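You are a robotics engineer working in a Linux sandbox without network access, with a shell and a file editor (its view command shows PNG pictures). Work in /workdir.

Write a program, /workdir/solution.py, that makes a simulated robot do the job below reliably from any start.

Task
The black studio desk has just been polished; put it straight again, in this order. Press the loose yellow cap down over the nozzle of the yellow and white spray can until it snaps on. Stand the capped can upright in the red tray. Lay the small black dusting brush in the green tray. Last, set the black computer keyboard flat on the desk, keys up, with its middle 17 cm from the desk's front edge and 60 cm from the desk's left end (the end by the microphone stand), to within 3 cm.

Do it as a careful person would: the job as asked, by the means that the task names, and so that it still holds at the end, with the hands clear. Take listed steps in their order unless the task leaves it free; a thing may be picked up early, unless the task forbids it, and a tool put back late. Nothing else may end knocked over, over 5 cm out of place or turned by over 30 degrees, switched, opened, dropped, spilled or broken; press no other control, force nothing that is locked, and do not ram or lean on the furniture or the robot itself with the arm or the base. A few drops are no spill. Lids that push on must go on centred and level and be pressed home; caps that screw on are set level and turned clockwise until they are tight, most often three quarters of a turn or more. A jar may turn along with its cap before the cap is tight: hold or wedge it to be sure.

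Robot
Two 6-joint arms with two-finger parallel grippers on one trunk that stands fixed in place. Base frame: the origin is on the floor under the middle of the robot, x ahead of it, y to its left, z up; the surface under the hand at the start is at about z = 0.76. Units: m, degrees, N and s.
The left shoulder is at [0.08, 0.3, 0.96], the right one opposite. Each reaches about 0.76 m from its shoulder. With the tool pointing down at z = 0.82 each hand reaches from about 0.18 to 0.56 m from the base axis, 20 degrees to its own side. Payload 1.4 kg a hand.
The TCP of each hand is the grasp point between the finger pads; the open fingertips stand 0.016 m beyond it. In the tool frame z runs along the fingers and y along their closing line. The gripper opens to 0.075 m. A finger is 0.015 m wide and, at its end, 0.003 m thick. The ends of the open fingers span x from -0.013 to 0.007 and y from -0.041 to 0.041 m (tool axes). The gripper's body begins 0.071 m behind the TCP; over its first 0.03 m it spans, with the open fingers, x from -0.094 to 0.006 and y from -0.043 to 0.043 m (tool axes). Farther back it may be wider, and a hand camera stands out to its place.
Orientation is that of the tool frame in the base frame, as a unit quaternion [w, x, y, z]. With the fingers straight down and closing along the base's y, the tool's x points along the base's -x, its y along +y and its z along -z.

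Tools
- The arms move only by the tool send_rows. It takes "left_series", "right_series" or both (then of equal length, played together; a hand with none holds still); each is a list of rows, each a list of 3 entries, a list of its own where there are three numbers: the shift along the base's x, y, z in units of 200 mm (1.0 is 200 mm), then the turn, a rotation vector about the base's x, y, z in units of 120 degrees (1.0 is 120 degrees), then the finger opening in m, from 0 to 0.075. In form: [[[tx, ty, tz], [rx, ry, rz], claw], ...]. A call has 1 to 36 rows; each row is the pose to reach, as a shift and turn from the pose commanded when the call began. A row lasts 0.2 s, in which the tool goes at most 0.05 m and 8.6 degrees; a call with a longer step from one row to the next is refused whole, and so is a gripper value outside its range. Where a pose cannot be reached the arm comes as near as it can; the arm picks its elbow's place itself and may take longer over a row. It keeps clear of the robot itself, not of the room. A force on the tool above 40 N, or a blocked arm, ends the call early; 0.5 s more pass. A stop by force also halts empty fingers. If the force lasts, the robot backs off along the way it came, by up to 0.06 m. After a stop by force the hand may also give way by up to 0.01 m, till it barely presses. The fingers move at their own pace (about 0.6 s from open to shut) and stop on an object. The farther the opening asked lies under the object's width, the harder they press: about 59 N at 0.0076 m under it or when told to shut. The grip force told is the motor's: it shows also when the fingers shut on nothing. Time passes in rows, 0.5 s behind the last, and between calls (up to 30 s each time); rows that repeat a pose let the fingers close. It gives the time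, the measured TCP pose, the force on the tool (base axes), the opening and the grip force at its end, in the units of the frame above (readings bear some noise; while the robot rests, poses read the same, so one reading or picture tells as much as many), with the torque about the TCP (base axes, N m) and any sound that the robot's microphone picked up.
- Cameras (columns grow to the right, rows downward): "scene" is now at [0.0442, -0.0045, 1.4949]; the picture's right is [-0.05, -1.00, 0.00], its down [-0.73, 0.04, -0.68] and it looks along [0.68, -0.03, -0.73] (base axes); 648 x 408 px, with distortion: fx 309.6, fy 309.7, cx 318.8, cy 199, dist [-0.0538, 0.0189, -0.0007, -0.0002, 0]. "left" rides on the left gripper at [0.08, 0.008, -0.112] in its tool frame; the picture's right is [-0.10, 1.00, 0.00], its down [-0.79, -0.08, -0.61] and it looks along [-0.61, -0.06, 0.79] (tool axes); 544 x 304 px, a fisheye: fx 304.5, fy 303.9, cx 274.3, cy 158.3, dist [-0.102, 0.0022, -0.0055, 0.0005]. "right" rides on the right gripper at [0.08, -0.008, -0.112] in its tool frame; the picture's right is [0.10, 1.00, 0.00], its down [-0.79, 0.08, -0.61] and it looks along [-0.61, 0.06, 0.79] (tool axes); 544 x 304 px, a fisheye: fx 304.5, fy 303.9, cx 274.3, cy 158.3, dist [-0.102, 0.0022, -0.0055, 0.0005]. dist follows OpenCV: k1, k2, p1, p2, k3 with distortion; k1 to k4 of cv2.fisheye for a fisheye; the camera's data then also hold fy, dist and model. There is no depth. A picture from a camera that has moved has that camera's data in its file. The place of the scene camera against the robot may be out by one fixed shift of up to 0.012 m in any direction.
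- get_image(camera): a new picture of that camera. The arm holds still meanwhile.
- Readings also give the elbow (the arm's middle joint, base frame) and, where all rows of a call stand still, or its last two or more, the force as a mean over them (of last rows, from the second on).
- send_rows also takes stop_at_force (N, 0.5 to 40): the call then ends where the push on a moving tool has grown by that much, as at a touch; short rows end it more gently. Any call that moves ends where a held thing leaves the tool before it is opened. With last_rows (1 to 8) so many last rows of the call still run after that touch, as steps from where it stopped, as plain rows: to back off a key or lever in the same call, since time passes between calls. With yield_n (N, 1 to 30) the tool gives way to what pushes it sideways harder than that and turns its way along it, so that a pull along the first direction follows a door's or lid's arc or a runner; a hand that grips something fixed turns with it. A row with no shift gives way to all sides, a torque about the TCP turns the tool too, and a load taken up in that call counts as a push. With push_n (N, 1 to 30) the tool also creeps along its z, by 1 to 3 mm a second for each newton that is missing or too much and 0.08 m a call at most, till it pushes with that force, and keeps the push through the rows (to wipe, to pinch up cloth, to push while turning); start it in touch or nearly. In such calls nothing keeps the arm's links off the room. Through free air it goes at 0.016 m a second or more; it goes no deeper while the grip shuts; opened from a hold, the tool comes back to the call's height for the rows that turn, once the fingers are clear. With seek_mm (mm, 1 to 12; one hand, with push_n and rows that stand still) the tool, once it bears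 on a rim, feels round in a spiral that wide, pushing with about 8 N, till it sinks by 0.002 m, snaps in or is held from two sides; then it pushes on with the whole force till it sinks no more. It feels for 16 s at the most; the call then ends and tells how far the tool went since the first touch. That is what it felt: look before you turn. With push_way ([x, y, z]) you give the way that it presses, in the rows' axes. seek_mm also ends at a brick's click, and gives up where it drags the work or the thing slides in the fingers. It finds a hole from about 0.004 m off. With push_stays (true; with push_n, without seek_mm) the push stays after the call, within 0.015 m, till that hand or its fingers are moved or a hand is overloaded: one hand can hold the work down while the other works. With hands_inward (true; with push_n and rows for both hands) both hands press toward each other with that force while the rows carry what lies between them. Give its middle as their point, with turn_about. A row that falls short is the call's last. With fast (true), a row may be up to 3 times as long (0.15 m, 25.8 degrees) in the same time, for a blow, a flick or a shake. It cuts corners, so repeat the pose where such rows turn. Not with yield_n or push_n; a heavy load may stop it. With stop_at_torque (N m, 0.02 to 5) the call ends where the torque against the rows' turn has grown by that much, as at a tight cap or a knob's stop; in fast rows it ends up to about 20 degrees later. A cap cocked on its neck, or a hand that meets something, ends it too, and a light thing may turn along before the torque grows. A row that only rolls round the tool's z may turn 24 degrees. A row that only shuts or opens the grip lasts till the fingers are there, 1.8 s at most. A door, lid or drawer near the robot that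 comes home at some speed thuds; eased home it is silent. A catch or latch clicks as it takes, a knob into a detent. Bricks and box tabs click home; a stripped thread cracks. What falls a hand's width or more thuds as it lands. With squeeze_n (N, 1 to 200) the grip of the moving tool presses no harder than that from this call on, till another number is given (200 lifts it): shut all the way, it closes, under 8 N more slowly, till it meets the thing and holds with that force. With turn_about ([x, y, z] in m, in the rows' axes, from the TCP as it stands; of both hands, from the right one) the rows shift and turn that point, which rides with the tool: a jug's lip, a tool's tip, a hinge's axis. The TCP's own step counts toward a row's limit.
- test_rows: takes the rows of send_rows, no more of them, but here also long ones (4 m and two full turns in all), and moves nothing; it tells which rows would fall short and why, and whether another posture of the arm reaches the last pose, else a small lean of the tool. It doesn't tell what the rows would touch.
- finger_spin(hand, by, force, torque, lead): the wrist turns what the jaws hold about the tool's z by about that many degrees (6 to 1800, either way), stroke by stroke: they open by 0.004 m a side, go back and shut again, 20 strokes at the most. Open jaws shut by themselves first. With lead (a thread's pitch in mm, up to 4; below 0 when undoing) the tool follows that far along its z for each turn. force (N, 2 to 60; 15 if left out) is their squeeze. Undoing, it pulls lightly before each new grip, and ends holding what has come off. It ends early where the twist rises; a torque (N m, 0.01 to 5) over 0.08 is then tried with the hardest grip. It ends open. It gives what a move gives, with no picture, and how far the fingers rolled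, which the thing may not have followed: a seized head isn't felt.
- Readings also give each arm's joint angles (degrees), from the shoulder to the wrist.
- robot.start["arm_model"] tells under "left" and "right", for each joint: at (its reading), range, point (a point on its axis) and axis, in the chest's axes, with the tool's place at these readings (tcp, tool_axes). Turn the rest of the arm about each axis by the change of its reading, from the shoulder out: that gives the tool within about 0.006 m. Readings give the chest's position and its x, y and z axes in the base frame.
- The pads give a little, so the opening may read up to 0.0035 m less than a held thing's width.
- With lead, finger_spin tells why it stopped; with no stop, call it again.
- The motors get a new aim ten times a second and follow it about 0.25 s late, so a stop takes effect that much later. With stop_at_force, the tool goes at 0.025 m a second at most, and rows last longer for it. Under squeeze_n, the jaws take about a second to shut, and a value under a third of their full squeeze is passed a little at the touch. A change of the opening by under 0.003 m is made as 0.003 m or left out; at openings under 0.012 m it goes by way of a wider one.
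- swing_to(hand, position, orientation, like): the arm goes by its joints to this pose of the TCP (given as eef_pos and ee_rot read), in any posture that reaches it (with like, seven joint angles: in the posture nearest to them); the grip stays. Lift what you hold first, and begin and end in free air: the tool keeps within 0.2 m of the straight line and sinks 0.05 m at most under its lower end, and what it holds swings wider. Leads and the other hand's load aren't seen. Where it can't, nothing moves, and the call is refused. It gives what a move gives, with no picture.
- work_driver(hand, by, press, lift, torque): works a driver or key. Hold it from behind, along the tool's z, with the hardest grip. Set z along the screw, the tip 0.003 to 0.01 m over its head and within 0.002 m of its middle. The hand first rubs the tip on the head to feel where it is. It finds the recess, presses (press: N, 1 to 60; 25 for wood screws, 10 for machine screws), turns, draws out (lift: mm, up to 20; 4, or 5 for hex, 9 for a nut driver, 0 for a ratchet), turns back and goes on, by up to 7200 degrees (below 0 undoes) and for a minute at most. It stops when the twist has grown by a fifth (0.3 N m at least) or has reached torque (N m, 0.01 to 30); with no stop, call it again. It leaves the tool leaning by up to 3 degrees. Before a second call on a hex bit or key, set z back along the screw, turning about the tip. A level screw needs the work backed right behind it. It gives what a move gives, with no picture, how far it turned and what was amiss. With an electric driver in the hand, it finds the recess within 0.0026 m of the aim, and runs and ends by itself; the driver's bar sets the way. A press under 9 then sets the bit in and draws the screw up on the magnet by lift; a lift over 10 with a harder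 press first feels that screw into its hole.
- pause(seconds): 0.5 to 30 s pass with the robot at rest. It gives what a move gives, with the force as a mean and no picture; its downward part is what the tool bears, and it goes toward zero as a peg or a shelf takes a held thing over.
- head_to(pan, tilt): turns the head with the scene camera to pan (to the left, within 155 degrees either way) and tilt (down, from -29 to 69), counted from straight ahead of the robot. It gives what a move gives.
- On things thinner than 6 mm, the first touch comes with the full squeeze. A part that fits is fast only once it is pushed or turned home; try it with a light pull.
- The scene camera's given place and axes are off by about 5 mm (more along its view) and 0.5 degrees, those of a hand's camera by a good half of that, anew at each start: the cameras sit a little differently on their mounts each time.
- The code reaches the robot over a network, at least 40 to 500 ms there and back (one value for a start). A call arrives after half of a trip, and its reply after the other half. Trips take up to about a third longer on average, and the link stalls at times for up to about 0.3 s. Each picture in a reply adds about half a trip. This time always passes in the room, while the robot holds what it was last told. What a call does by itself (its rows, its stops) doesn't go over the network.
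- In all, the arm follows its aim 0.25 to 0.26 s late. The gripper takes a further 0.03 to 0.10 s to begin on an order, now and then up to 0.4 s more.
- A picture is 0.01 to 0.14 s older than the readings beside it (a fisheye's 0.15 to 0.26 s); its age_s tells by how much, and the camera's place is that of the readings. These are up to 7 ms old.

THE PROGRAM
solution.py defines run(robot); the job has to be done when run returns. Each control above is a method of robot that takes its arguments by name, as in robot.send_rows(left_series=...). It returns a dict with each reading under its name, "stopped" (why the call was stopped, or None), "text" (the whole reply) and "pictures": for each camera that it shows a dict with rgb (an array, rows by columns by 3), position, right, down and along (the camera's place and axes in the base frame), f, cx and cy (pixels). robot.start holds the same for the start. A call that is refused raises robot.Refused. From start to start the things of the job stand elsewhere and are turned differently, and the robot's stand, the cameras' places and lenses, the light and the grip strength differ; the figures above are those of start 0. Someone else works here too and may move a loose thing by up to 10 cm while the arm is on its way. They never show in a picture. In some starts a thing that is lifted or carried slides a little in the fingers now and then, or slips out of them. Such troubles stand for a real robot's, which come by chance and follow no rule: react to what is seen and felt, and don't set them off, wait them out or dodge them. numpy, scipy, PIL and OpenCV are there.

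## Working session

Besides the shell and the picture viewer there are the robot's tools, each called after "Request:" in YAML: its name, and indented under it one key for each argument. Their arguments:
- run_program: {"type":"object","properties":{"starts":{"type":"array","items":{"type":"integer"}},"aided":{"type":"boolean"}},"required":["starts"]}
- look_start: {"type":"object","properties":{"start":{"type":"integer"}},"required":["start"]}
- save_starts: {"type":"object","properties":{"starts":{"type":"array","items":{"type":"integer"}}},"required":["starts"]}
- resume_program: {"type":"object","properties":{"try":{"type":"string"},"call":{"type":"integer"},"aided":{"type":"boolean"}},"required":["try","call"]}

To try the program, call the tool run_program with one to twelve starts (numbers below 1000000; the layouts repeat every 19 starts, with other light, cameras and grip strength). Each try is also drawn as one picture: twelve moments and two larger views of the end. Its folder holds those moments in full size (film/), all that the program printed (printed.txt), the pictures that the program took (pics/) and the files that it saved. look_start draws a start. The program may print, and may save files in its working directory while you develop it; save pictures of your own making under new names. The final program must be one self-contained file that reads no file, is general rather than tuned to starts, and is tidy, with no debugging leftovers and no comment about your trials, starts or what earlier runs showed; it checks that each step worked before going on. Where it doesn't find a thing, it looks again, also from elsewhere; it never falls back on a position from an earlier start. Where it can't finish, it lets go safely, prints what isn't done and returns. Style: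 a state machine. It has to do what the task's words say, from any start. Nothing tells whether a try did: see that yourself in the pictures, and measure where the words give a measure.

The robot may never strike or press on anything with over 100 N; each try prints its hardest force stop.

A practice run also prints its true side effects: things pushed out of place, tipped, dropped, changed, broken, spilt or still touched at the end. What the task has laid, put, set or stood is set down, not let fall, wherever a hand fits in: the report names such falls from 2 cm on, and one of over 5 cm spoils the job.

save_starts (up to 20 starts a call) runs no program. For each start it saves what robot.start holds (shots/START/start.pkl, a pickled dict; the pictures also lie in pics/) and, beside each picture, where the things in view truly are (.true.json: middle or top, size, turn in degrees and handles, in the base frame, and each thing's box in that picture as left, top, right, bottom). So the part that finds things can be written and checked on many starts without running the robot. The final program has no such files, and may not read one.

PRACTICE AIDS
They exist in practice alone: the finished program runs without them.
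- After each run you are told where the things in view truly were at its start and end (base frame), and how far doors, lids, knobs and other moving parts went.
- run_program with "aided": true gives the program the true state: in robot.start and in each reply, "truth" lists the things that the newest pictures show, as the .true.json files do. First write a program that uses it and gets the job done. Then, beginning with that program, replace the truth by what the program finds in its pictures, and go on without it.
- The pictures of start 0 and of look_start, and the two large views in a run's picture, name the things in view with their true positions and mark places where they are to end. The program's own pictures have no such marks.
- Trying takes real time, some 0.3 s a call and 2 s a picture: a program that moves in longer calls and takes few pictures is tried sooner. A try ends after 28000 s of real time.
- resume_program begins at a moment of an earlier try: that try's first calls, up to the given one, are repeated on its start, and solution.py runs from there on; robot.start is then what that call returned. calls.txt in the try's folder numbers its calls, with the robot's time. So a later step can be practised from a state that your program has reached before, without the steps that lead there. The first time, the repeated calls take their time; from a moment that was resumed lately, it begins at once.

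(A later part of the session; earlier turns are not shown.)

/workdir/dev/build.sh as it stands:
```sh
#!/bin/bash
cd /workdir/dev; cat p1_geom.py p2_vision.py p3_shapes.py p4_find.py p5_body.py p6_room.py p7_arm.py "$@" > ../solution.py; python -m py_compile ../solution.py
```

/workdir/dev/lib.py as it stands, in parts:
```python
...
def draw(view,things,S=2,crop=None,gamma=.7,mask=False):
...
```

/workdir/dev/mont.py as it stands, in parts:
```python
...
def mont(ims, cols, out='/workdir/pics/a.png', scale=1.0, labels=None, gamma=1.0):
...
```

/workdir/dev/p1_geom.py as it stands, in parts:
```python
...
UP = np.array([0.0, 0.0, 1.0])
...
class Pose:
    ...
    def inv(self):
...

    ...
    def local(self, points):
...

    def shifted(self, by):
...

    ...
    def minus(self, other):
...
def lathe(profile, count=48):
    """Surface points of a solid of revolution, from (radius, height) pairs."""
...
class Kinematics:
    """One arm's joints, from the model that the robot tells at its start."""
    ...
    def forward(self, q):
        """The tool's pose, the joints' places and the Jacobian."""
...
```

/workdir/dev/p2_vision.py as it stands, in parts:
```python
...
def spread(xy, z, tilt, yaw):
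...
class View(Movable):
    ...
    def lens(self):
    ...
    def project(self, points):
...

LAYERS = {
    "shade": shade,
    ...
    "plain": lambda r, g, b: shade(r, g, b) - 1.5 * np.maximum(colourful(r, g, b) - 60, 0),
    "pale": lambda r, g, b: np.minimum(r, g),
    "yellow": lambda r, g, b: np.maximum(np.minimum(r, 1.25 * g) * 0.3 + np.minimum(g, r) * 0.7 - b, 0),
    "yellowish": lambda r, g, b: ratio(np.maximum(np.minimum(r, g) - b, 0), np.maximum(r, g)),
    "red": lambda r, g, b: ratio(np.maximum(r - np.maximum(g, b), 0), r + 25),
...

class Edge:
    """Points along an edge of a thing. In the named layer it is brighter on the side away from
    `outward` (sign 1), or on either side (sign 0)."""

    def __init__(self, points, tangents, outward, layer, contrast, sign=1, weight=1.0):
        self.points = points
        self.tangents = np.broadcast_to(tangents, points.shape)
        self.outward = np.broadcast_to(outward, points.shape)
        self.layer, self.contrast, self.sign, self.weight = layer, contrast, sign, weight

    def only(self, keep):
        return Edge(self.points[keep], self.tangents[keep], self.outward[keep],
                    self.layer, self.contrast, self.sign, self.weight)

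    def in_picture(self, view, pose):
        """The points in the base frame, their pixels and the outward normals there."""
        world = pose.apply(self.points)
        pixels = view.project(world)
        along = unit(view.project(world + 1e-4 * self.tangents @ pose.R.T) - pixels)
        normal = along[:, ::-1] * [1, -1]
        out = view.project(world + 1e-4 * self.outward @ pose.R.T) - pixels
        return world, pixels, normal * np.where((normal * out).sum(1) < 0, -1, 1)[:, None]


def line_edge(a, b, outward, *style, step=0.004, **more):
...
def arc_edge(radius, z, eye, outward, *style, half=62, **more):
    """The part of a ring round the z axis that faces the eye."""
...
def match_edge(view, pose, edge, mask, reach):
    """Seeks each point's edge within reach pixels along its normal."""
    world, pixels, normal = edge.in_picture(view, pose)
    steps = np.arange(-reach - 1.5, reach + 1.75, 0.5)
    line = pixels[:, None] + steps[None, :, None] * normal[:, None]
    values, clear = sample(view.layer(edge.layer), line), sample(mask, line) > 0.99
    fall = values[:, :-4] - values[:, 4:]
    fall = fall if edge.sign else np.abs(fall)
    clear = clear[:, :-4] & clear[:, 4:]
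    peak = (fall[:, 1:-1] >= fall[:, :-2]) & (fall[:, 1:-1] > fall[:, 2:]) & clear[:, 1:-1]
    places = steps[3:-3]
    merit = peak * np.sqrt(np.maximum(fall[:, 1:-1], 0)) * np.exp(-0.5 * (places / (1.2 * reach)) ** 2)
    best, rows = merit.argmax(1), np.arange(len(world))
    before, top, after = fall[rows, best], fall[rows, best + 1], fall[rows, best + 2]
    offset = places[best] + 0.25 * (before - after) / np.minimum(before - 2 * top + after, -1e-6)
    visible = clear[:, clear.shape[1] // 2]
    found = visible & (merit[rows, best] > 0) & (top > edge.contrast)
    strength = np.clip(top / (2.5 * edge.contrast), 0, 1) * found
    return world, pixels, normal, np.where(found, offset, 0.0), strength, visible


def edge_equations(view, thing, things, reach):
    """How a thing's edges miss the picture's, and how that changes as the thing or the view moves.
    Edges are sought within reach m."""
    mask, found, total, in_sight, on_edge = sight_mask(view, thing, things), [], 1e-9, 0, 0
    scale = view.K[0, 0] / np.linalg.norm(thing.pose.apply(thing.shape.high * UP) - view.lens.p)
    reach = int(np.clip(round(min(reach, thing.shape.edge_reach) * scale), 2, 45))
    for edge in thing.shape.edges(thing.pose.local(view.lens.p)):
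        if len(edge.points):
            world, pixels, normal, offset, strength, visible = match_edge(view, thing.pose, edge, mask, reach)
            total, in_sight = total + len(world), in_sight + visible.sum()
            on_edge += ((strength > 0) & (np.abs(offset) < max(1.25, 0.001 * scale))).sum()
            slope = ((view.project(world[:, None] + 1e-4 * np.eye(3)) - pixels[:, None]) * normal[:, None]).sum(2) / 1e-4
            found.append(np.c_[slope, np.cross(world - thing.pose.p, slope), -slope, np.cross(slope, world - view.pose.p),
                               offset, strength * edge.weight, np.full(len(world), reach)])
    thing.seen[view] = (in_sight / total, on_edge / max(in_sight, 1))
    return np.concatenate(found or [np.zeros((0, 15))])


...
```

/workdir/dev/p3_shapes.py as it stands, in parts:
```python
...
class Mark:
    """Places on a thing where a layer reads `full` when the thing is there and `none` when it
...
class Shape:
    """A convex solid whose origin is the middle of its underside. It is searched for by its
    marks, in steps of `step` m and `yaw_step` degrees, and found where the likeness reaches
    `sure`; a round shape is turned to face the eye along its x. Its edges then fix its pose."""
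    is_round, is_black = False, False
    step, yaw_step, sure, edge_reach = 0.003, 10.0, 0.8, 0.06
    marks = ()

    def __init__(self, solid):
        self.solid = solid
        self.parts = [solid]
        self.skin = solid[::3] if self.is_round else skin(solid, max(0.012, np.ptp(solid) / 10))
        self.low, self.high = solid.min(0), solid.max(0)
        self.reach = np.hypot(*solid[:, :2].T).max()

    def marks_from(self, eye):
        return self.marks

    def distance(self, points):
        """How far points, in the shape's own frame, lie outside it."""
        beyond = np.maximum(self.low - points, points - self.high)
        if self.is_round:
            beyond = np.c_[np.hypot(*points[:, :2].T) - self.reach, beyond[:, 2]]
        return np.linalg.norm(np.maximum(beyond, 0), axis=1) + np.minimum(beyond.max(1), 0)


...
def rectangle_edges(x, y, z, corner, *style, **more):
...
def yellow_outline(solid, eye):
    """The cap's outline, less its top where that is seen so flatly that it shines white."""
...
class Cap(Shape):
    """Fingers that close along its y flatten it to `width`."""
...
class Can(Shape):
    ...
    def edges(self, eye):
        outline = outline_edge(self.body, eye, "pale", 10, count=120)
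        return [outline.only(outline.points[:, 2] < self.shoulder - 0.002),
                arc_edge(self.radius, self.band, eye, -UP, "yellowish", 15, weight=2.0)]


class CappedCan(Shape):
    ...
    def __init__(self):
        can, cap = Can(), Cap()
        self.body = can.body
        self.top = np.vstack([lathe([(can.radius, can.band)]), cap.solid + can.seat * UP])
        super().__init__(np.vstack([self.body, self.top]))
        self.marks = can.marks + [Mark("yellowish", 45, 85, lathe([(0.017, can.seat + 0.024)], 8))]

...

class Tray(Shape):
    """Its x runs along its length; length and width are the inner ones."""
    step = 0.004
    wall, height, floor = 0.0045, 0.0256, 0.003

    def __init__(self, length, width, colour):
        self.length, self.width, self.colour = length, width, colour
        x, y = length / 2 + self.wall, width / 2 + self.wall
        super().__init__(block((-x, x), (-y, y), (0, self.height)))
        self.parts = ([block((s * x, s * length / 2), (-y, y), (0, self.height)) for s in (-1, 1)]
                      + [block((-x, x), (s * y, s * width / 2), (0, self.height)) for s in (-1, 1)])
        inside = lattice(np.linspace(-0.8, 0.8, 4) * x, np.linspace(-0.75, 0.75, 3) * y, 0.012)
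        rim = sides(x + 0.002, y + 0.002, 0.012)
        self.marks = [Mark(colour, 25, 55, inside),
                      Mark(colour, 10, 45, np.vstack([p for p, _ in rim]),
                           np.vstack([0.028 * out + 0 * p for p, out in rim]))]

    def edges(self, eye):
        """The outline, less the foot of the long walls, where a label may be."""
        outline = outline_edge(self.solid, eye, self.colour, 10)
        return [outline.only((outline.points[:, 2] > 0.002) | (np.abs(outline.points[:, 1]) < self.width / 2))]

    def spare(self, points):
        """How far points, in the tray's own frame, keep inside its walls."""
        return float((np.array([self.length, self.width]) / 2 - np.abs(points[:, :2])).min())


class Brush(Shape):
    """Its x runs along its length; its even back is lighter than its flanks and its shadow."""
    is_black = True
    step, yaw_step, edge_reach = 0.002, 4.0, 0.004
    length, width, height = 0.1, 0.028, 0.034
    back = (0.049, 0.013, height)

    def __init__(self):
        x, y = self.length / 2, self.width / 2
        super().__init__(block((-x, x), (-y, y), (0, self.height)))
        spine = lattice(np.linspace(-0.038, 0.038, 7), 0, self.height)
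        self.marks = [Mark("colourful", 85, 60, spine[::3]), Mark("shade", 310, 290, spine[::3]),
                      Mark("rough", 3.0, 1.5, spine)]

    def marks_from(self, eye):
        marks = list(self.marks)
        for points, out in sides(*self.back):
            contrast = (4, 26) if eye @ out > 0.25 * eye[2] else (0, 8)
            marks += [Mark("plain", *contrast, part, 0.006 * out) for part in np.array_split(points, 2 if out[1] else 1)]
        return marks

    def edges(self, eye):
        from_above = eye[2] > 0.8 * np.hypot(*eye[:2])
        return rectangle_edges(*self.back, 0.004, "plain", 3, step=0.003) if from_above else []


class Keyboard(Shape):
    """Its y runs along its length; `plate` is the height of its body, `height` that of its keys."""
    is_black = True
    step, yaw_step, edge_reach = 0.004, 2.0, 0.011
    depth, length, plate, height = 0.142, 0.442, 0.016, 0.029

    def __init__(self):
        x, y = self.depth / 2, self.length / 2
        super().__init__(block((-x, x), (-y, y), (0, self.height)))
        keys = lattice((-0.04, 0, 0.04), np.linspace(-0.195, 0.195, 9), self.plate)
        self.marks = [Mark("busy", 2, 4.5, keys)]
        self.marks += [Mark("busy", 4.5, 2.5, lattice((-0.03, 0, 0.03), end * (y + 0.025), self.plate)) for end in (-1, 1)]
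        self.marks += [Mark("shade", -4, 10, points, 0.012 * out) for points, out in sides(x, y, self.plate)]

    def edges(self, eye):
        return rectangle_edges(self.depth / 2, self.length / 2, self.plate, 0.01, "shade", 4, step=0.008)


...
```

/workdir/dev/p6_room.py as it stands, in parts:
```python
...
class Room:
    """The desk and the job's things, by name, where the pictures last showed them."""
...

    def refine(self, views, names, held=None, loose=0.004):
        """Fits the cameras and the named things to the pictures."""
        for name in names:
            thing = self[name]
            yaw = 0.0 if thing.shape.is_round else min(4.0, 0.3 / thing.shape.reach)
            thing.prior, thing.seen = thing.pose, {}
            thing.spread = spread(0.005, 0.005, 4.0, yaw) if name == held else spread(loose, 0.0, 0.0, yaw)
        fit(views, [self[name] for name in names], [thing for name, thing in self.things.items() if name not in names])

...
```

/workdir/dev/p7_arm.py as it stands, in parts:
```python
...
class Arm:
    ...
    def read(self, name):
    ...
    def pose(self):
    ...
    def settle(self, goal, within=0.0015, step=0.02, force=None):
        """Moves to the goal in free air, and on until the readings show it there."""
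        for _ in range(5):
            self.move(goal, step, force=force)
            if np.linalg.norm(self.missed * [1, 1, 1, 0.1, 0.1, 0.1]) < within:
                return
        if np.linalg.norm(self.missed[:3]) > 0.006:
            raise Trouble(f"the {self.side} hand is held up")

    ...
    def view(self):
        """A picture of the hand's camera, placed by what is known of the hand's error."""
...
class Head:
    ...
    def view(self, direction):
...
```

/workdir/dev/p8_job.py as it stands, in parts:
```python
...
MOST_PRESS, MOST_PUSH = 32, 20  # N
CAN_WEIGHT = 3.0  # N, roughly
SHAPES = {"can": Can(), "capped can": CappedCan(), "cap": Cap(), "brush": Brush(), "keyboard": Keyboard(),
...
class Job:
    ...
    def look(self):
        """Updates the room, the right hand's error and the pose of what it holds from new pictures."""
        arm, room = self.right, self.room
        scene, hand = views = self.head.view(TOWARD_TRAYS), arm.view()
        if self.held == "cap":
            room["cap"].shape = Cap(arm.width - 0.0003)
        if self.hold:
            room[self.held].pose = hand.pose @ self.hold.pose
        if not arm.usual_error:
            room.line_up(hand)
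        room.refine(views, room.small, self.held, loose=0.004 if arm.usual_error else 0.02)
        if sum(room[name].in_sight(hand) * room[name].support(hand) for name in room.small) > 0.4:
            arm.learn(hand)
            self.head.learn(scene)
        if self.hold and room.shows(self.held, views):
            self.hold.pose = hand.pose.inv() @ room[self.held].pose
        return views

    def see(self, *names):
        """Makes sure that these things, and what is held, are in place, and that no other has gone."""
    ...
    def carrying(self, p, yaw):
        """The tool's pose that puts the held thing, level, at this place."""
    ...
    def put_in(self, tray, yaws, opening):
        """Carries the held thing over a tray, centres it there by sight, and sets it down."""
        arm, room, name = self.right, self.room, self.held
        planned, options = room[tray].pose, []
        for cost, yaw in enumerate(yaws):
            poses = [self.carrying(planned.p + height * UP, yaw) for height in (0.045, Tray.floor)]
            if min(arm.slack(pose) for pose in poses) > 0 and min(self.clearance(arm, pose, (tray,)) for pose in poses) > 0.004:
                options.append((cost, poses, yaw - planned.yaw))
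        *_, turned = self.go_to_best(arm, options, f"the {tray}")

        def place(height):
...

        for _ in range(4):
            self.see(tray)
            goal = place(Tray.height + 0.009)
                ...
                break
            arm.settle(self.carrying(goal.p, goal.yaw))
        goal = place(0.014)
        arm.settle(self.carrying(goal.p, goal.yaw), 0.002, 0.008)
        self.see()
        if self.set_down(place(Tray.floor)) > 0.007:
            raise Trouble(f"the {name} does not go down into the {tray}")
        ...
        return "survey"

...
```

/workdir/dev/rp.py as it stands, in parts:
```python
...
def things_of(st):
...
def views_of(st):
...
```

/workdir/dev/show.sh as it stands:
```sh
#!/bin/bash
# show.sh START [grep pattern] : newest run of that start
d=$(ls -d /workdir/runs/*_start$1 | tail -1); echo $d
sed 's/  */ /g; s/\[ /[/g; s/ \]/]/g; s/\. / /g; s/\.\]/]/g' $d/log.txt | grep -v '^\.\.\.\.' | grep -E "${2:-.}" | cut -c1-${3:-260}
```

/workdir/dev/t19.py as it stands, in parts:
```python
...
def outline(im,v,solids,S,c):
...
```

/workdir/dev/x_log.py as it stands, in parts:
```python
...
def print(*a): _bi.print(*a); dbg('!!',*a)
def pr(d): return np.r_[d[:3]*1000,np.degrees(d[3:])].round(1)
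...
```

View /workdir/pics/a.png

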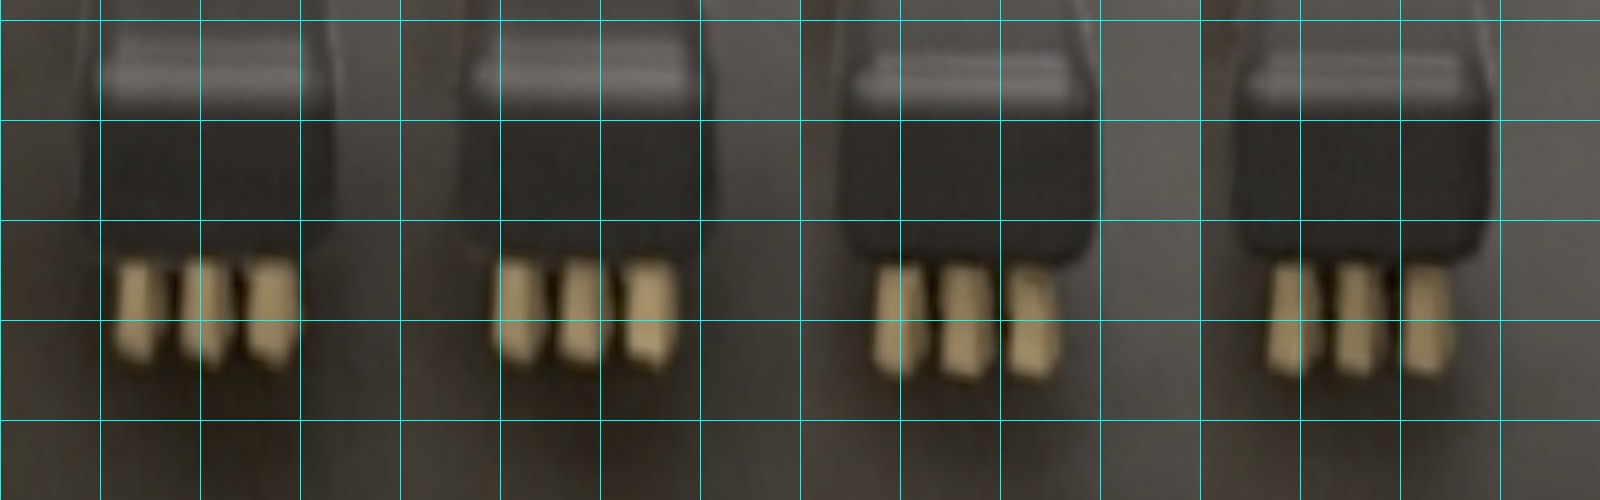

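```bash
cd /workdir/dev && cat > ed.py <<'EOF'
def sub(f,a,b):
    s=open(f).read(); assert s.count(a)>=1,(f,a); open(f,'w').write(s.replace(a,b,1))
def rep(f,a,b,new):
    s=open(f).read(); i=s.index(a); j=s.index(b,i); open(f,'w').write(s[:i]+new+s[j:])
EOF
python - <<'EOF'
from ed import *
sub('p2_vision.py','''    "pale": lambda''','''    "white": lambda r, g, b: np.minimum(np.minimum(r, g), b),
    "pale": lambda''')
rep('p2_vision.py','class Edge:','    def in_picture','''class Edge:
    """Points along an edge of a thing. In the named layer it is brighter, by `contrast` or more,
    on the side away from `outward`. It is not sought farther off than `reach`."""

    def __init__(self, points, tangents, outward, layer, contrast, weight=1.0, reach=0.06):
        self.points = points
        self.tangents = np.broadcast_to(tangents, points.shape)
        self.outward = np.broadcast_to(outward, points.shape)
        self.layer, self.contrast, self.weight, self.reach = layer, contrast, weight, reach

    def only(self, keep):
        return Edge(self.points[keep], self.tangents[keep], self.outward[keep],
                    self.layer, self.contrast, self.weight, self.reach)

''')
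sub('p2_vision.py','    fall = fall if edge.sign else np.abs(fall)\n','')
rep('p2_vision.py','    reach = int(np.clip(round(min(reach, thing','    thing.seen[view]','''    for edge in thing.shape.edges(thing.pose.local(view.lens.p)):
        if not len(edge.points):
            continue
        span = int(np.clip(round(min(reach, edge.reach) * scale), 2, 45))
        world, pixels, normal, offset, strength, visible = match_edge(view, thing.pose, edge, mask, span)
        total, in_sight = total + len(world), in_sight + visible.sum()
        on_edge += ((strength > 0) & (np.abs(offset) < max(1.25, 0.001 * scale))).sum()
        slope = ((view.project(world[:, None] + 1e-4 * np.eye(3)) - pixels[:, None]) * normal[:, None]).sum(2) / 1e-4
        found.append(np.c_[slope, np.cross(world - thing.pose.p, slope), -slope, np.cross(slope, world - view.pose.p),
                           offset, strength * edge.weight, np.full(len(world), span)])
''')
sub('p3_shapes.py','step, yaw_step, sure, edge_reach = 0.003, 10.0, 0.8, 0.06','step, yaw_step, sure = 0.003, 10.0, 0.8')
sub('p3_shapes.py','step, yaw_step, edge_reach = 0.002, 4.0, 0.004','step, yaw_step = 0.002, 4.0')
sub('p3_shapes.py','step, yaw_step, edge_reach = 0.004, 2.0, 0.011','step, yaw_step = 0.004, 2.0')
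sub('p3_shapes.py','"shade", 4, step=0.008)','"shade", 4, step=0.008, reach=0.011)')
sub('p3_shapes.py','''        return [outline.only(outline.points[:, 2] < self.shoulder - 0.002),
                arc_edge(self.radius, self.band, eye, -UP, "yellowish", 15, weight=2.0)]''','''        return [outline.only(outline.points[:, 2] < self.shoulder - 0.002),
                arc_edge(self.radius, self.band, eye, UP, "white", 20, weight=2.0)]''')
rep('p3_shapes.py','        can, cap = Can(), Cap()','class Tray','''        self.can, self.top = Can(), Cap().solid + Can.seat * UP
        super().__init__(np.vstack([self.can.body, self.top]))
        self.marks = self.can.marks + [Mark("yellowish", 45, 85, lathe([(0.017, Can.seat + 0.024)], 8))]

    def edges(self, eye):
        cap = yellow_outline(self.top, eye)
        return self.can.edges(eye) + [cap.only(cap.points[:, 2] > Can.seat + 0.003)]


''')
rep('p3_shapes.py','        from_above = ','class Keyboard','''        """Near by and end on, the tufts and the end above them; else, from above, the back."""
        if np.linalg.norm(eye) > 0.26 or abs(eye[0]) < abs(eye[1]) + 0.06:
            from_above = eye[2] > 0.8 * np.hypot(*eye[:2])
            return rectangle_edges(*self.back, 0.004, "plain", 3, step=0.003, reach=0.004) if from_above else []
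        end, across = np.array([np.sign(eye[0]), 0, 0]), np.array([0, 1.0, 0])

        def crosswise(x, y, z, half, *style):
            middle = x * end + y * across + z * UP
            return line_edge(middle - half * across, middle + half * across, *style, step=half / 2, weight=2.0, reach=0.012)

        edges = [crosswise(0.049, y, 0.033, 0.004, end, "shade", 8) for y in (-0.004, 0.004)]
        for y in (-0.0066, 0.0, 0.0066):
            edges += [crosswise(0.043, y, 0.0, 0.0012, end, "yellow", 5), crosswise(0.0465, y, 0.015, 0.0012, UP, "yellow", 5)]
            for out in (across, -across):
                foot = 0.0405 * end + y * across + 0.0025 * out
                edges.append(line_edge(foot, foot + 0.005 * UP, out, "yellow", 4, reach=0.003))
        return edges


''')
sub('p6_room.py','loose=0.004','loose=0.0015')
sub('p8_job.py','''        room.refine(views, room.small, self.held, loose=0.004 if arm.usual_error else 0.02)
        if sum(room''','''        room.refine(views, room.small, self.held, loose=0.0015 if arm.usual_error else 0.02)
        if arm.usual_error or sum(room''')
sub('p8_job.py','CAN_WEIGHT = 3.0','CAN_WEIGHT = 2.0')
sub('p8_job.py','''        arm.settle(self.carrying(goal.p, goal.yaw), 0.002, 0.008)
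        self.see()
''','''        arm.settle(self.carrying(goal.p, goal.yaw), 0.0025, 0.008)
''')
sub('p8_job.py','''                break
            arm.settle(self.carrying(goal.p, goal.yaw))''','''                break
            arm.settle(self.carrying(goal.p, goal.yaw), 0.002)''')
sub('p7_arm.py','[1, 1, 1, 0.1, 0.1, 0.1]) < within','[1, 1, 0.6, 0.1, 0.1, 0.1]) < within')
EOF
cat > t35.py <<'EOF'
from rp import *
ims=[]
for i in (15,57,64,83,99,110,121,132):
    st=[s for s in S if s[0]==i][0]; T=things_of(st); vs=views_of(st); room=Room(); room.things=T
    for v in vs: v.prior=v.pose; v.spread=spread(.003,.003,1.2,1.2) if v.fisheye else spread(.002,.002,.15,.15)
    held='can' if i in(64,83) else 'cap' if i==57 else None
    if held=='can': T['can'].pose=T['can'].pose.shifted(-.005*UP)
    before={n:T[n].pose for n in room.small}
    room.refine(vs,room.small,held=held)
    print(i,[(n,pr(T[n].pose.minus(before[n]))[[0,1,2,5]],np.round([T[n].seen[v] for v in vs],2).ravel()) for n in ('can','brush')], (vs[1].pose.inv()@T['can'].pose).p)
    if i in (64,99,121,132): ims.append(draw(vs[1],[T[n] for n in room.small],S=3,crop=(200,0,360,150)))
mont(ims,4,scale=.85)
EOF
python t35.py 011
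```

```text
15 [('can', array([0.2, 0. , 0. , 0. ]), array([1., 1., 1., 1.])), ('brush', array([-0. ,  0.1,  0. ,  0.1]), array([0.84, 1.  , 1.  , 0.59]))] [-0.2234  0.0065  0.3111]
57 [('can', array([-0.1, -0. ,  0. ,  0. ]), array([0.74, 1.  , 0.37, 1.  ])), ('brush', array([-0., -0.,  0., -0.]), array([1., 1., 0., 0.]))] [0.1284 0.0008 0.1429]
64 [('can', array([ 1.9, -0.3,  0.3, -0. ]), array([0.64, 0.99, 0.33, 0.98])), ('brush', array([-0.5,  0.1,  0. ,  0.1]), array([1., 1., 0., 0.]))] [0.1285 0.0007 0.1428]
83 [('can', array([ 2.7, -0.7,  0. ,  0. ]), array([0.48, 0.96, 0.33, 1.  ])), ('brush', array([-0.4,  0.2,  0. ,  0.1]), array([1., 1., 0., 0.]))] [0.1268 0.0008 0.1436]
99 [('can', array([-0.4, -0. ,  0. ,  0. ]), array([0.51, 0.98, 0.1 , 1.  ])), ('brush', array([ 0.3,  0.3,  0. , -0.5]), array([0.  , 0.  , 1.  , 0.98]))] [-0.1207 -0.0518  0.1213]
110 [('can', array([-0.1,  0. ,  0. ,  0. ]), array([0.54, 0.97, 0.09, 0.92])), ('brush', array([0.8, 0.1, 0. , 0.7]), array([0.  , 0.  , 1.  , 0.98]))] [-0.1316 -0.0545  0.1158]
121 [('can', array([-0.1,  0.1,  0. ,  0. ]), array([0.79, 0.98, 0.13, 1.  ])), ('brush', array([ 0.5, -0.6,  0. ,  2. ]), array([0. , 0. , 1. , 0.9]))] [-0.1119 -0.0497  0.1364]
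132 [('can', array([-0.1, -0.2,  0. ,  0. ]), array([0.77, 0.99, 0.13, 1.  ])), ('brush', array([-0.3,  0.7,  0. , -2.4]), array([0.  , 0.  , 1.  , 0.57]))] [-0.1128 -0.0562  0.1361]
```

View /workdir/pics/a.png

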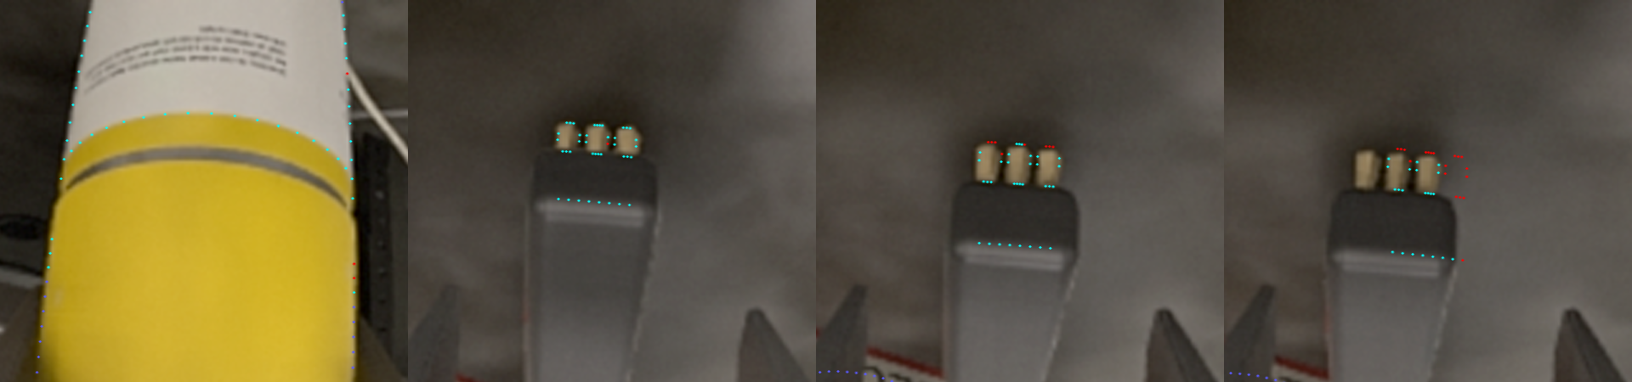

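```bash
cd /workdir/dev && python - <<'EOF'
from ed import *
sub('p2_vision.py','''LAYERS = {''','''def yellow(r, g, b):
    return np.maximum(np.minimum(r, 1.25 * g) * 0.3 + np.minimum(g, r) * 0.7 - b, 0)


LAYERS = {''')
sub('p2_vision.py','''    "yellow": lambda r, g, b: np.maximum(np.minimum(r, 1.25 * g) * 0.3 + np.minimum(g, r) * 0.7 - b, 0),
''','''    "yellow": yellow,
    "tufts": lambda r, g, b: cv2.morphologyEx(yellow(r, g, b), cv2.MORPH_CLOSE, np.ones((1, 9))),
''')
rep('p3_shapes.py','        end, across = ','class Keyboard','''        end = np.array([np.sign(eye[0]), 0, 0])
        edges = [line_edge(x * end + (0, -0.008, z), x * end + (0, 0.008, z), out, layer, 5, step=0.0016, weight=2.0, reach=0.012)
                 for x, z, out, layer in ((0.049, 0.033, end, "shade"), (0.0465, 0.015, UP, "tufts"), (0.0428, 0, end, "tufts"))]
        return edges + [line_edge(0.0405 * end + (0, y, 0), 0.0405 * end + (0, y, 0.005), (0, y, 0), "tufts", 4,
                                  step=0.0008, weight=2.0, reach=0.012) for y in (-0.0091, 0.0091)]


''')
sub('p6_room.py','min(4.0, 0.3 / thing.shape.reach)','min(4.0, np.degrees(0.7 * loose / thing.shape.reach))')
EOF
python t35.py 011 | tail -4; ./build.sh p8_job.py x_log.py x_dbg.py
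```

```text
99 [('can', array([-0.3, -0.1,  0. ,  0. ]), array([0.51, 0.98, 0.1 , 1.  ])), ('brush', array([ 0.1,  0.5,  0. , -0. ]), array([0., 0., 1., 1.]))] [-0.1205 -0.0518  0.1211]
110 [('can', array([-0.1,  0. ,  0. ,  0. ]), array([0.54, 0.97, 0.09, 0.92])), ('brush', array([ 0.9, -0.2,  0. ,  0.4]), array([0.  , 0.  , 1.  , 0.93]))] [-0.1314 -0.0544  0.1156]
121 [('can', array([-0.3,  0.2,  0. ,  0. ]), array([0.79, 0.98, 0.13, 1.  ])), ('brush', array([ 0.9, -1.4,  0. ,  0.5]), array([0.  , 0.  , 1.  , 0.83]))] [-0.1116 -0.0497  0.1362]
132 [('can', array([-0.3,  0.2,  0. ,  0. ]), array([0.77, 0.98, 0.13, 1.  ])), ('brush', array([ 1.5, -1.6,  0. ,  0.8]), array([0.  , 0.  , 1.  , 0.76]))] [-0.113  -0.0563  0.1362]
```

Request:
run_program:
  starts: [0]

```text
start 0: the program ran to its end; ended at 163 s after 144 calls; force stops 0; side effects: polish aerosol tipped; polish aerosol is still touched; polish aerosol/cap is still touched; picture: runs/012_start0/film.png
truly, at the start (base frame, m): furniture polish can middle [0.547, -0.022, 0.857], turned 81.0 degrees; reject tray top [0.53, -0.13, 0.763], turned -90.0 degrees; dusting brush middle [0.413, -0.145, 0.777], turned -149.0 degrees; tested tray top [0.48, -0.25, 0.763], turned 0.0 degrees; computer keyboard middle [0.418, 0.46, 0.768], turned -91.0 degrees; studio desk middle [0.71, -0.522, 0.384], turned -90.0 degrees; keypad five key middle [0.406, 0.297, 0.784], slid to -0.0 (shut 0.0, open 0.004); keypad two key middle [0.387, 0.297, 0.784], slid to -0.0 (shut 0.0, open 0.004); keypad six key middle [0.405, 0.278, 0.784], slid to -0.0 (shut 0.0, open 0.004); keypad four key middle [0.406, 0.315, 0.784], slid to -0.0 (shut 0.0, open 0.004); keypad three key middle [0.387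, 0.278, 0.784], slid to -0.0 (shut 0.0, open 0.004); keypad one key middle [0.387, 0.315, 0.784], slid to -0.0 (shut 0.0, open 0.004); keypad eight key middle [0.424, 0.296, 0.784], slid to -0.0 (shut 0.0, open 0.004); keypad zero key middle [0.368, 0.306, 0.784], slid to -0.0 (shut 0.0, open 0.004); keypad nine key middle [0.424, 0.278, 0.784], slid to -0.0 (shut 0.0, open 0.004); keypad seven key middle [0.425, 0.315, 0.784], slid to -0.0 (shut 0.0, open 0.004)
truly, at the end (base frame, m): furniture polish can middle [0.333, -0.056, 0.806], turned 122.0 degrees; reject tray top [0.53, -0.13, 0.763], turned -90.0 degrees; dusting brush middle [0.432, 0.01, 0.777], turned -157.0 degrees; tested tray top [0.48, -0.25, 0.763], turned 0.0 degrees; computer keyboard middle [0.418, 0.46, 0.768], turned -91.0 degrees; studio desk middle [0.71, -0.522, 0.384], turned -90.0 degrees; lid middle [0.4, 0.003, 0.827], turned -58.0 degrees; reject tray middle [0.53, -0.13, 0.772], turned -90.0 degrees; keypad plus key middle [0.414, 0.259, 0.784], slid to -0.0 (shut 0.0, open 0.004); charging plug middle [0.599, -0.153, 0.763], turned -100.0 degrees; keypad enter key middle [0.377, 0.26, 0.784], slid to -0.0 (shut 0.0, open 0.004); keypad minus key middle [0.442, 0.259, 0.784], slid to -0.0 (shut 0.0, open 0.004); charging lead middle [0.657, 0.074, 0.773]; tested tray middle [0.48, -0.25, 0.772], turned 0.0 degrees; keypad six key middle [0.405, 0.278, 0.784], slid to -0.0 (shut 0.0, open 0.004); keypad nine key middle [0.424, 0.278, 0.784], slid to -0.0 (shut 0.0, open 0.004)
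truly, parts that move: keypad five key slides from 0 (shut) to 4 (open) mm: -0 at the start, -0 to -0 on the way, -0 at the end; keypad two key slides from 0 (shut) to 4 (open) mm: -0 at the start, -0 to -0 on the way, -0 at the end; keypad six key slides from 0 (shut) to 4 (open) mm: -0 at the start, -0 to -0 on the way, -0 at the end; keypad four key slides from 0 (shut) to 4 (open) mm: -0 at the start, -0 to -0 on the way, -0 at the end; keypad three key slides from 0 (shut) to 4 (open) mm: -0 at the start, -0 to -0 on the way, -0 at the end; keypad one key slides from 0 (shut) to 4 (open) mm: -0 at the start, -0 to -0 on the way, -0 at the end; keypad eight key slides from 0 (shut) to 4 (open) mm: -0 at the start, -0 to -0 on the way, -0 at the end; keypad zero key slides from 0 (shut) to 4 (open) mm: -0 at the start, -0 to -0 on the way, -0 at the end
press_cap: the right arm stopped: stopped in row 2 (right hand): the arm was blocked; the commanded pose is now the measured one
bring_cap: the can is not to be seen
bring_cap: the can is not to be seen
bring_cap: the can is not to be seen
put_back: the right hand is held up
put_back: the right hand is held up
put_back: the right hand is held up
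put_back: the right hand is held up
put_back: the right hand is held up
put_back: the right hand is held up
put_back: the right hand is held up
put_back: the right hand is held up
give_up: the right hand is held up
Not done: cap not pressed on; can not in the red tray; brush not in the green tray; keyboard not in its place
```

```bash
cd /workdir/dev && ./show.sh 0 . 170 | sed -n 17,75p
```

```text
 27 r [405 -1 830] miss [0.4 -1.4 4.1 0.2 -0.2 -0.5] w52.4
 L 29 err [1.6 -5.9 0.3 -1.7 0.4 2.2] can [552 -26 760] 1.0/1.0 cap [402 -3 802] 0.0/1.0 tilt 0.5 red [536 -133 760] 0.0/1.0 bru? [415 -148 760] 0.0/0.8 inhand [20.5 1.3 
== bring_cap 30 t 33.5
 31 r [502 -58 998] miss [1 3.1 -0.9 -0.1 0.2 0.3] w52.4
 L 33 err [-0.3 -4.9 0.4 -1.4 0.2 2.6] can [552 -26 760] 1.0/1.0 cap [499 -57 971] 1.0/1.0 tilt 1.0 red [536 -133 760] 0.8/0.0 gre [484 -253 760] 1.0/0.0 bru [415 -148 76
 34 r [557 -24 1000] miss [-1.4 -2 -3 -0.3 0.1 -0.1] w52.4
 35 r [556 -27 991] miss [-0.3 0.7 5.8 0.4 -0.6 -0] w54.8
 36 r [555 -25 995] miss [0.8 -0.7 2.1 0 -0.2 -0.1] w55.9
 L 38 err [-0.6 -5.7 1.2 -1.3 -0.2 2] can [552 -26 760] 1.0/1.0 cap [552 -27 966] 1.0/1.0 tilt 0.2 red [535 -134 760] 1.0/0.0 gre [484 -253 760] 1.0/0.0 bru [415 -147 760
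 39 r [555 -26 969] miss [1.3 0.7 -0.6 0.1 -0.2 -0] w55.9
== seat_cap 40 t 43.1
 L 41 err [-0.1 -6.3 1.1 -1.6 0.6 2.3] can [552 -25 760] 1.0/1.0 cap [551 -27 941] 1.0/1.0 tilt 0.9 red [535 -135 760] 1.0/0.0 gre [484 -253 760] 1.0/0.0 bru [415 -147 76
 42 r [556 -25 965] miss [-0.2 -0.3 -1.8 0.1 0.2 0.1] w55.9
 43 r [556 -25 962] miss [-0.6 0.5 0.8 0.1 0.1 0.1] w55.9
 44 r [553 -27 953] miss [2.5 2.4 -0.4 0.2 -0.3 0] F [-0 -0 -2] w55.9
 L 46 err [-1.4 -6.4 1.6 -1.7 0.5 2.4] can [552 -27 760] 1.0/1.0 cap [550 -28 926] 0.9/1.0 tilt 1.0 red [535 -134 760] 0.9/0.0 gre [484 -253 760] 1.0/0.0 bru [415 -146 76
== press_cap 47 t 46.8
 47 r [553 -27 953] miss [1.4 -0.4 0.6 -0.1 0 -0.1] F [-0 -0 -4] w55.9
 48 r [553 -27 952] miss [1.8 -0.3 1.7 0.1 -0.4 -0.2] F [-0 -0 -6] w55.9
 49 r [553 -27 951] miss [1.6 0.4 2.6 0.3 -0.5 0] F [-0 -0 -8] w55.9
 50 r [553 -28 950] miss [1.6 1.2 3.2 0.2 -0.6 0.1] F [-0 -0 -10] w55.9
 51 r [553 -29 950] miss [1.5 1.9 3.8 0.4 -0.6 -0.1] F [-0 -0 -12] w55.9
 52 r [551 -28 949] miss [3 1.4 4.7 0.5 -1.1 -0.2] F [-0 -0 -14] w55.9
 53 r [550 -28 948] miss [4 1.4 5.7 0.6 -1.1 -0.3] F [-0 -0 -16] w55.9
 54 r [551 -29 948] miss [3.6 2.2 6.1 0.6 -1.3 -0.1] F [-0 -0 -18] w55.9
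 ** 55 stopped in row 2 (right hand): the arm was blocked; the commanded pose is now the measured one ['heard: snap']
 55 r [557 -26 953] miss [0 0 0 0 0 0] w55.9 stops so far: 1 stopped in row 2 (right hand): the arm was blocked; the commanded pose is now the measured one
!! press_cap: the right arm stopped: stopped in row 2 (right hand): the arm was blocked; the commanded pose is now the measured one
== back_off 56 t 56.4
 56 r [547 -32 976] miss [10.1 5.9 17.3 2 -3.4 -0.1] w55.9 stops so far: 1
== survey 57 t 58.0
 58 r [320 -457 1010] miss [2.8 3.7 -3.8 -0.2 -0.1 0.1] w55.9 stops so far: 1
 S {'cap': (317, -453, -30), 'desk': (305, 895, 0), 'keyboard': (420, 452, -1), 'red tray': (539, -132, -89), 'green tray': (485, -251, -1), 'brush': (416, -146, 31)} off
== bring_cap 63 t 66.7
!! bring_cap: the can is not to be seen
== back_off 63 t 66.7
 63 r [321 -457 1013] miss [-1.2 0.4 7.3 -0.4 -0.9 0.1] w55.9 stops so far: 1
== survey 64 t 70.1
 S {'cap': (318, -453, -30), 'desk': (304, 895, 0), 'keyboard': (419, 452, -1), 'red tray': (539, -132, -89), 'green tray': (485, -251, -1), 'brush': (416, -146, 30)} off
== bring_cap 68 t 74.1
!! bring_cap: the can is not to be seen
== back_off 68 t 74.1
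 68 r [321 -457 1020] miss [0 0.4 -0.1 -0 -0 -0] w55.9 stops so far: 1
== survey 69 t 77.0
 S {'cap': (318, -454, -30), 'desk': (304, 895, 0), 'keyboard': (419, 452, -1), 'red tray': (539, -131, -90), 'green tray': (485, -251, -1), 'brush': (416, -146, 30)} off
== bring_cap 73 t 81.1
!! bring_cap: the can is not to be seen
== back_off 73 t 81.1
 73 r [322 -458 1021] miss [-0.7 0.5 -0.2 0.1 0.1 0] w55.9 stops so far: 1
== put_back 74 t 84.2
 75 r [402 7 839] miss [2.9 -10.5 -6.1 -0.8 1.1 -0.7] w55.4 stops so far: 1
 76 r [413 10 823] miss [-8.3 -13.2 -23.1 -3.5 2.6 -0] w55.1 stops so far: 1
 77 r [412 8 819] miss [-7.1 -11.8 -19.7 -3.2 2.3 -0.1] w55.1 stops so far: 1
 78 r [412 8 818] miss [-7 -11.4 -18.9 -3 2.2 -0.1] w55.1 stops so far: 1
 79 r [411 8 818] miss [-6.6 -11.7 -18.2 -3 1.8 -0.5] w55.1 stops so far: 1
 80 r [411 8 818] miss [-6.6 -11.5 -18 -2.9 1.7 -0.6] w55.1 stops so far: 1
!! put_back: the right hand is held up
== back_off 81 t 94.6
 81 r [396 -20 812] miss [15.3 27.9 45.8 7 -5 0.2] w55.1 stops so far: 1
```

View /workdir/runs/012_start0/film.png

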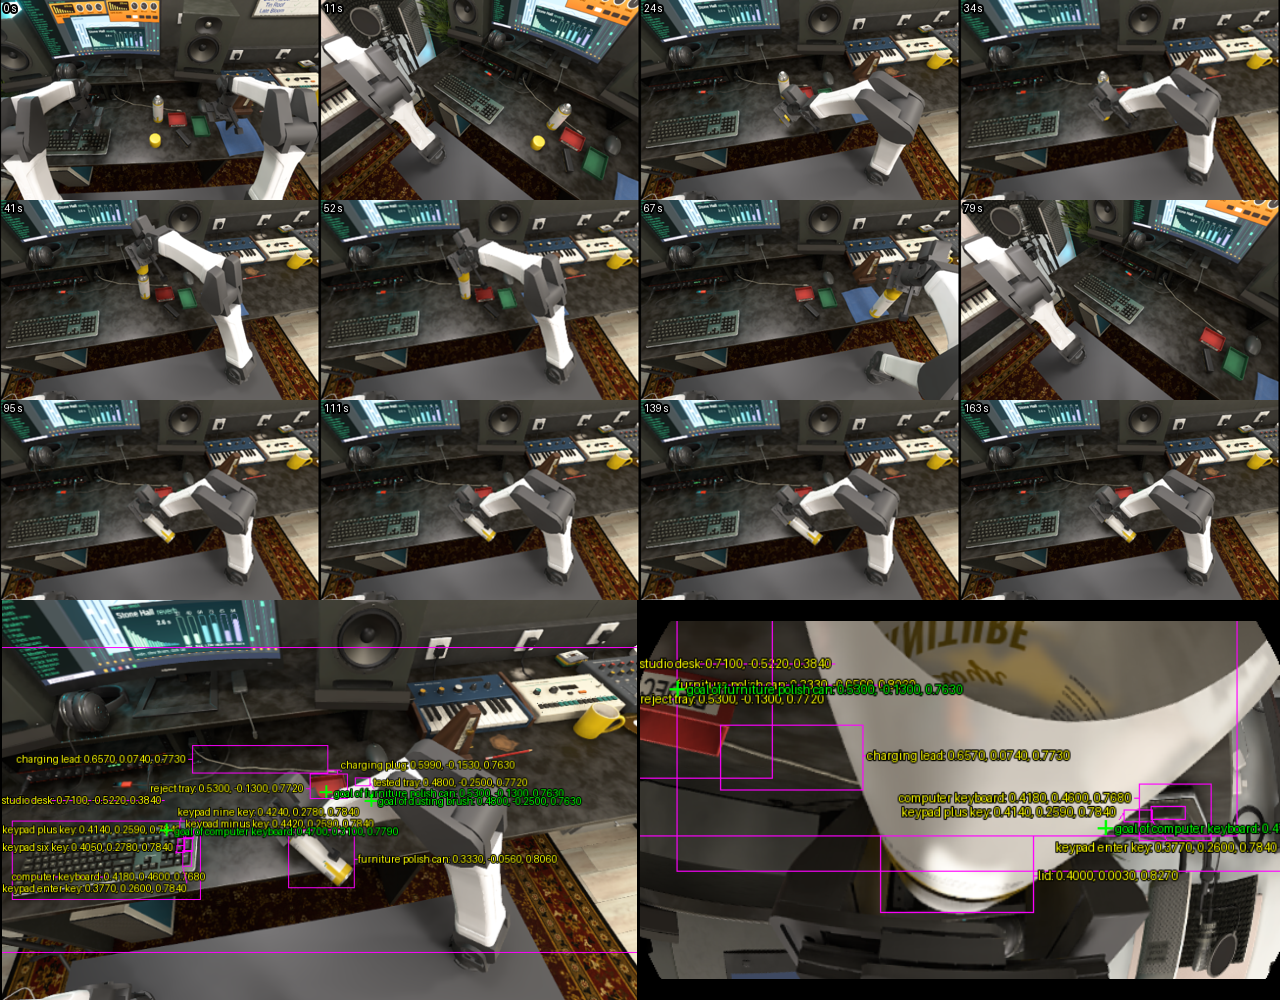

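```bash
cd /workdir/dev && cat > t36.py <<'EOF'
from lib import *
L=pickle.load(open(glob.glob('/workdir/runs/012*')[0]+'/log.pkl','rb'))
st=L[0][1]; K=Kinematics(st['arm_model']['right'],np.array(st['chest position']))
print(K.range.T, K.points.round(3))
ST=np.array([80,80,80,10,10,10.])
for i in range(44,56):
    t,r=L[i]
    if t!='send_rows': continue
    q=np.array(r['right_joint angles'])[K.keep]; tool,pts,J=K.forward(q)
    print(i,q,r['right_ft_force'],r['right_ft_torque'],r['time_s'])
F=np.array([0,0,-20.]); dq=J[:3].T@F/ST; print('dq',np.degrees(dq),'dx',pr(K.forward(q+np.degrees(dq))[0].minus(tool)))
print(L[55][1]['text'])
print(sed:=open(glob.glob('/workdir/runs/012*')[0]+'/calls.txt').read().split('\n')[54][:600])
EOF
python t36.py
```

```text
[[-148.  -88.    2.  -88.    2. -118.]
 [ 173.  118.  175.   88.  178.  118.]] [[ 0.06  -0.3    0.919]
 [ 0.08  -0.3    0.96 ]
 [ 0.199 -0.299  1.196]
 [ 0.441 -0.298  1.125]
 [ 0.481 -0.298  1.051]
 [ 0.441 -0.298  1.015]]
44 [30.4 38.1 66.9 33.1 92.6 -1.2] [4.6, 2.0, 4.3] [-0.07, 0.14, 0.01] 46.8
47 [30.5 37.5 68.2 32.  92.6 -1.2] [3.8, 2.8, 4.2] [-0.06, 0.13, 0.01] 48.2
48 [30.5 37.8 67.7 32.7 92.5 -1.1] [-5.7, -3.8, 4.2] [-0.01, 0.05, 0.03] 49.1
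49 [30.5 38.1 67.3 33.1 92.5 -1.2] [-0.9, -1.3, 9.2] [-0.11, 0.17, 0.04] 50.1
50 [30.4 37.9 67.9 32.7 92.5 -1.2] [1.8, 0.8, 9.1] [-0.08, 0.11, 0.03] 51.1
51 [30.3 37.9 68.  32.7 92.4 -1.4] [2.5, 1.4, 10.9] [-0.06, 0.15, -0.05] 52.0
52 [30.4 38.2 67.5 33.5 92.4 -1.3] [2.5, 1.8, 12.0] [-0.06, 0.1, 0.03] 53.0
53 [30.5 38.  68.  33.1 92.4 -1.3] [1.9, 1.0, 14.5] [0.01, 0.11, 0.07] 54.0
54 [30.4 38.2 67.6 33.5 92.4 -1.2] [1.2, 1.4, 15.0] [-0.01, 0.05, 0.04] 55.0
55 [30.3 38.2 67.3 31.9 92.5 -1.2] [1.3, 1.1, 0.7] [0.03, -0.09, -0.01] 56.4
dq [ 0.      7.8137  5.4753 14.9047 -0.6904  0.2354] dx [ -83.   -45.9 -118.9  -13.6   24.7    0.1]
time_s: 56.4
left_eef_pos: [0.0581, 0.559, 1.0031]
left_ee_rot: [0.002, 0.708, -0.707, -0.001]
left_ft_force: [-0.2, -0.8, -0.6]
left_ft_torque: [0.01, 0.02, 0.04]
left_grip_width: 0.0751
left_grasp_force: 0.0
left_joint angles: [-90.2, 7.0, 0.0, 91.9, 81.2, 90.3, -0.1]
left_elbow: [0.06, 0.3521, 1.222]
right_eef_pos: [0.5523, -0.0216, 0.9529]
right_ee_rot: [0.356, -0.245, 0.899, 0.071]
right_ft_force: [1.3, 1.1, 0.7]
right_ft_torque: [0.03, -0.09, -0.01]
right_grip_width: 0.0559
right_grasp_force: 28.1
right_joint angles: [30.3, 38.2, 0.0, 67.3, 31.9, 92.5, -1.2]
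right_elbow: [0.2181, -0.2071, 1.1669]
right joints allow a turn about the tool's z of: [120.0, -120.0]
chest position: [0.0001, 0.0003, 0.9601]
chest axes: [[1.0, 0.0, -0.0001], [0.0, 1.0, 0.0], [0.0001, 0.0, 1.0]]
head pan, tilt: [-10.0, 55.0]
heard: snap
stops so far: 1
stopped in row 2 (right hand): the arm was blocked; the commanded pose is now the measured one
55 56.4 s send_rows
```

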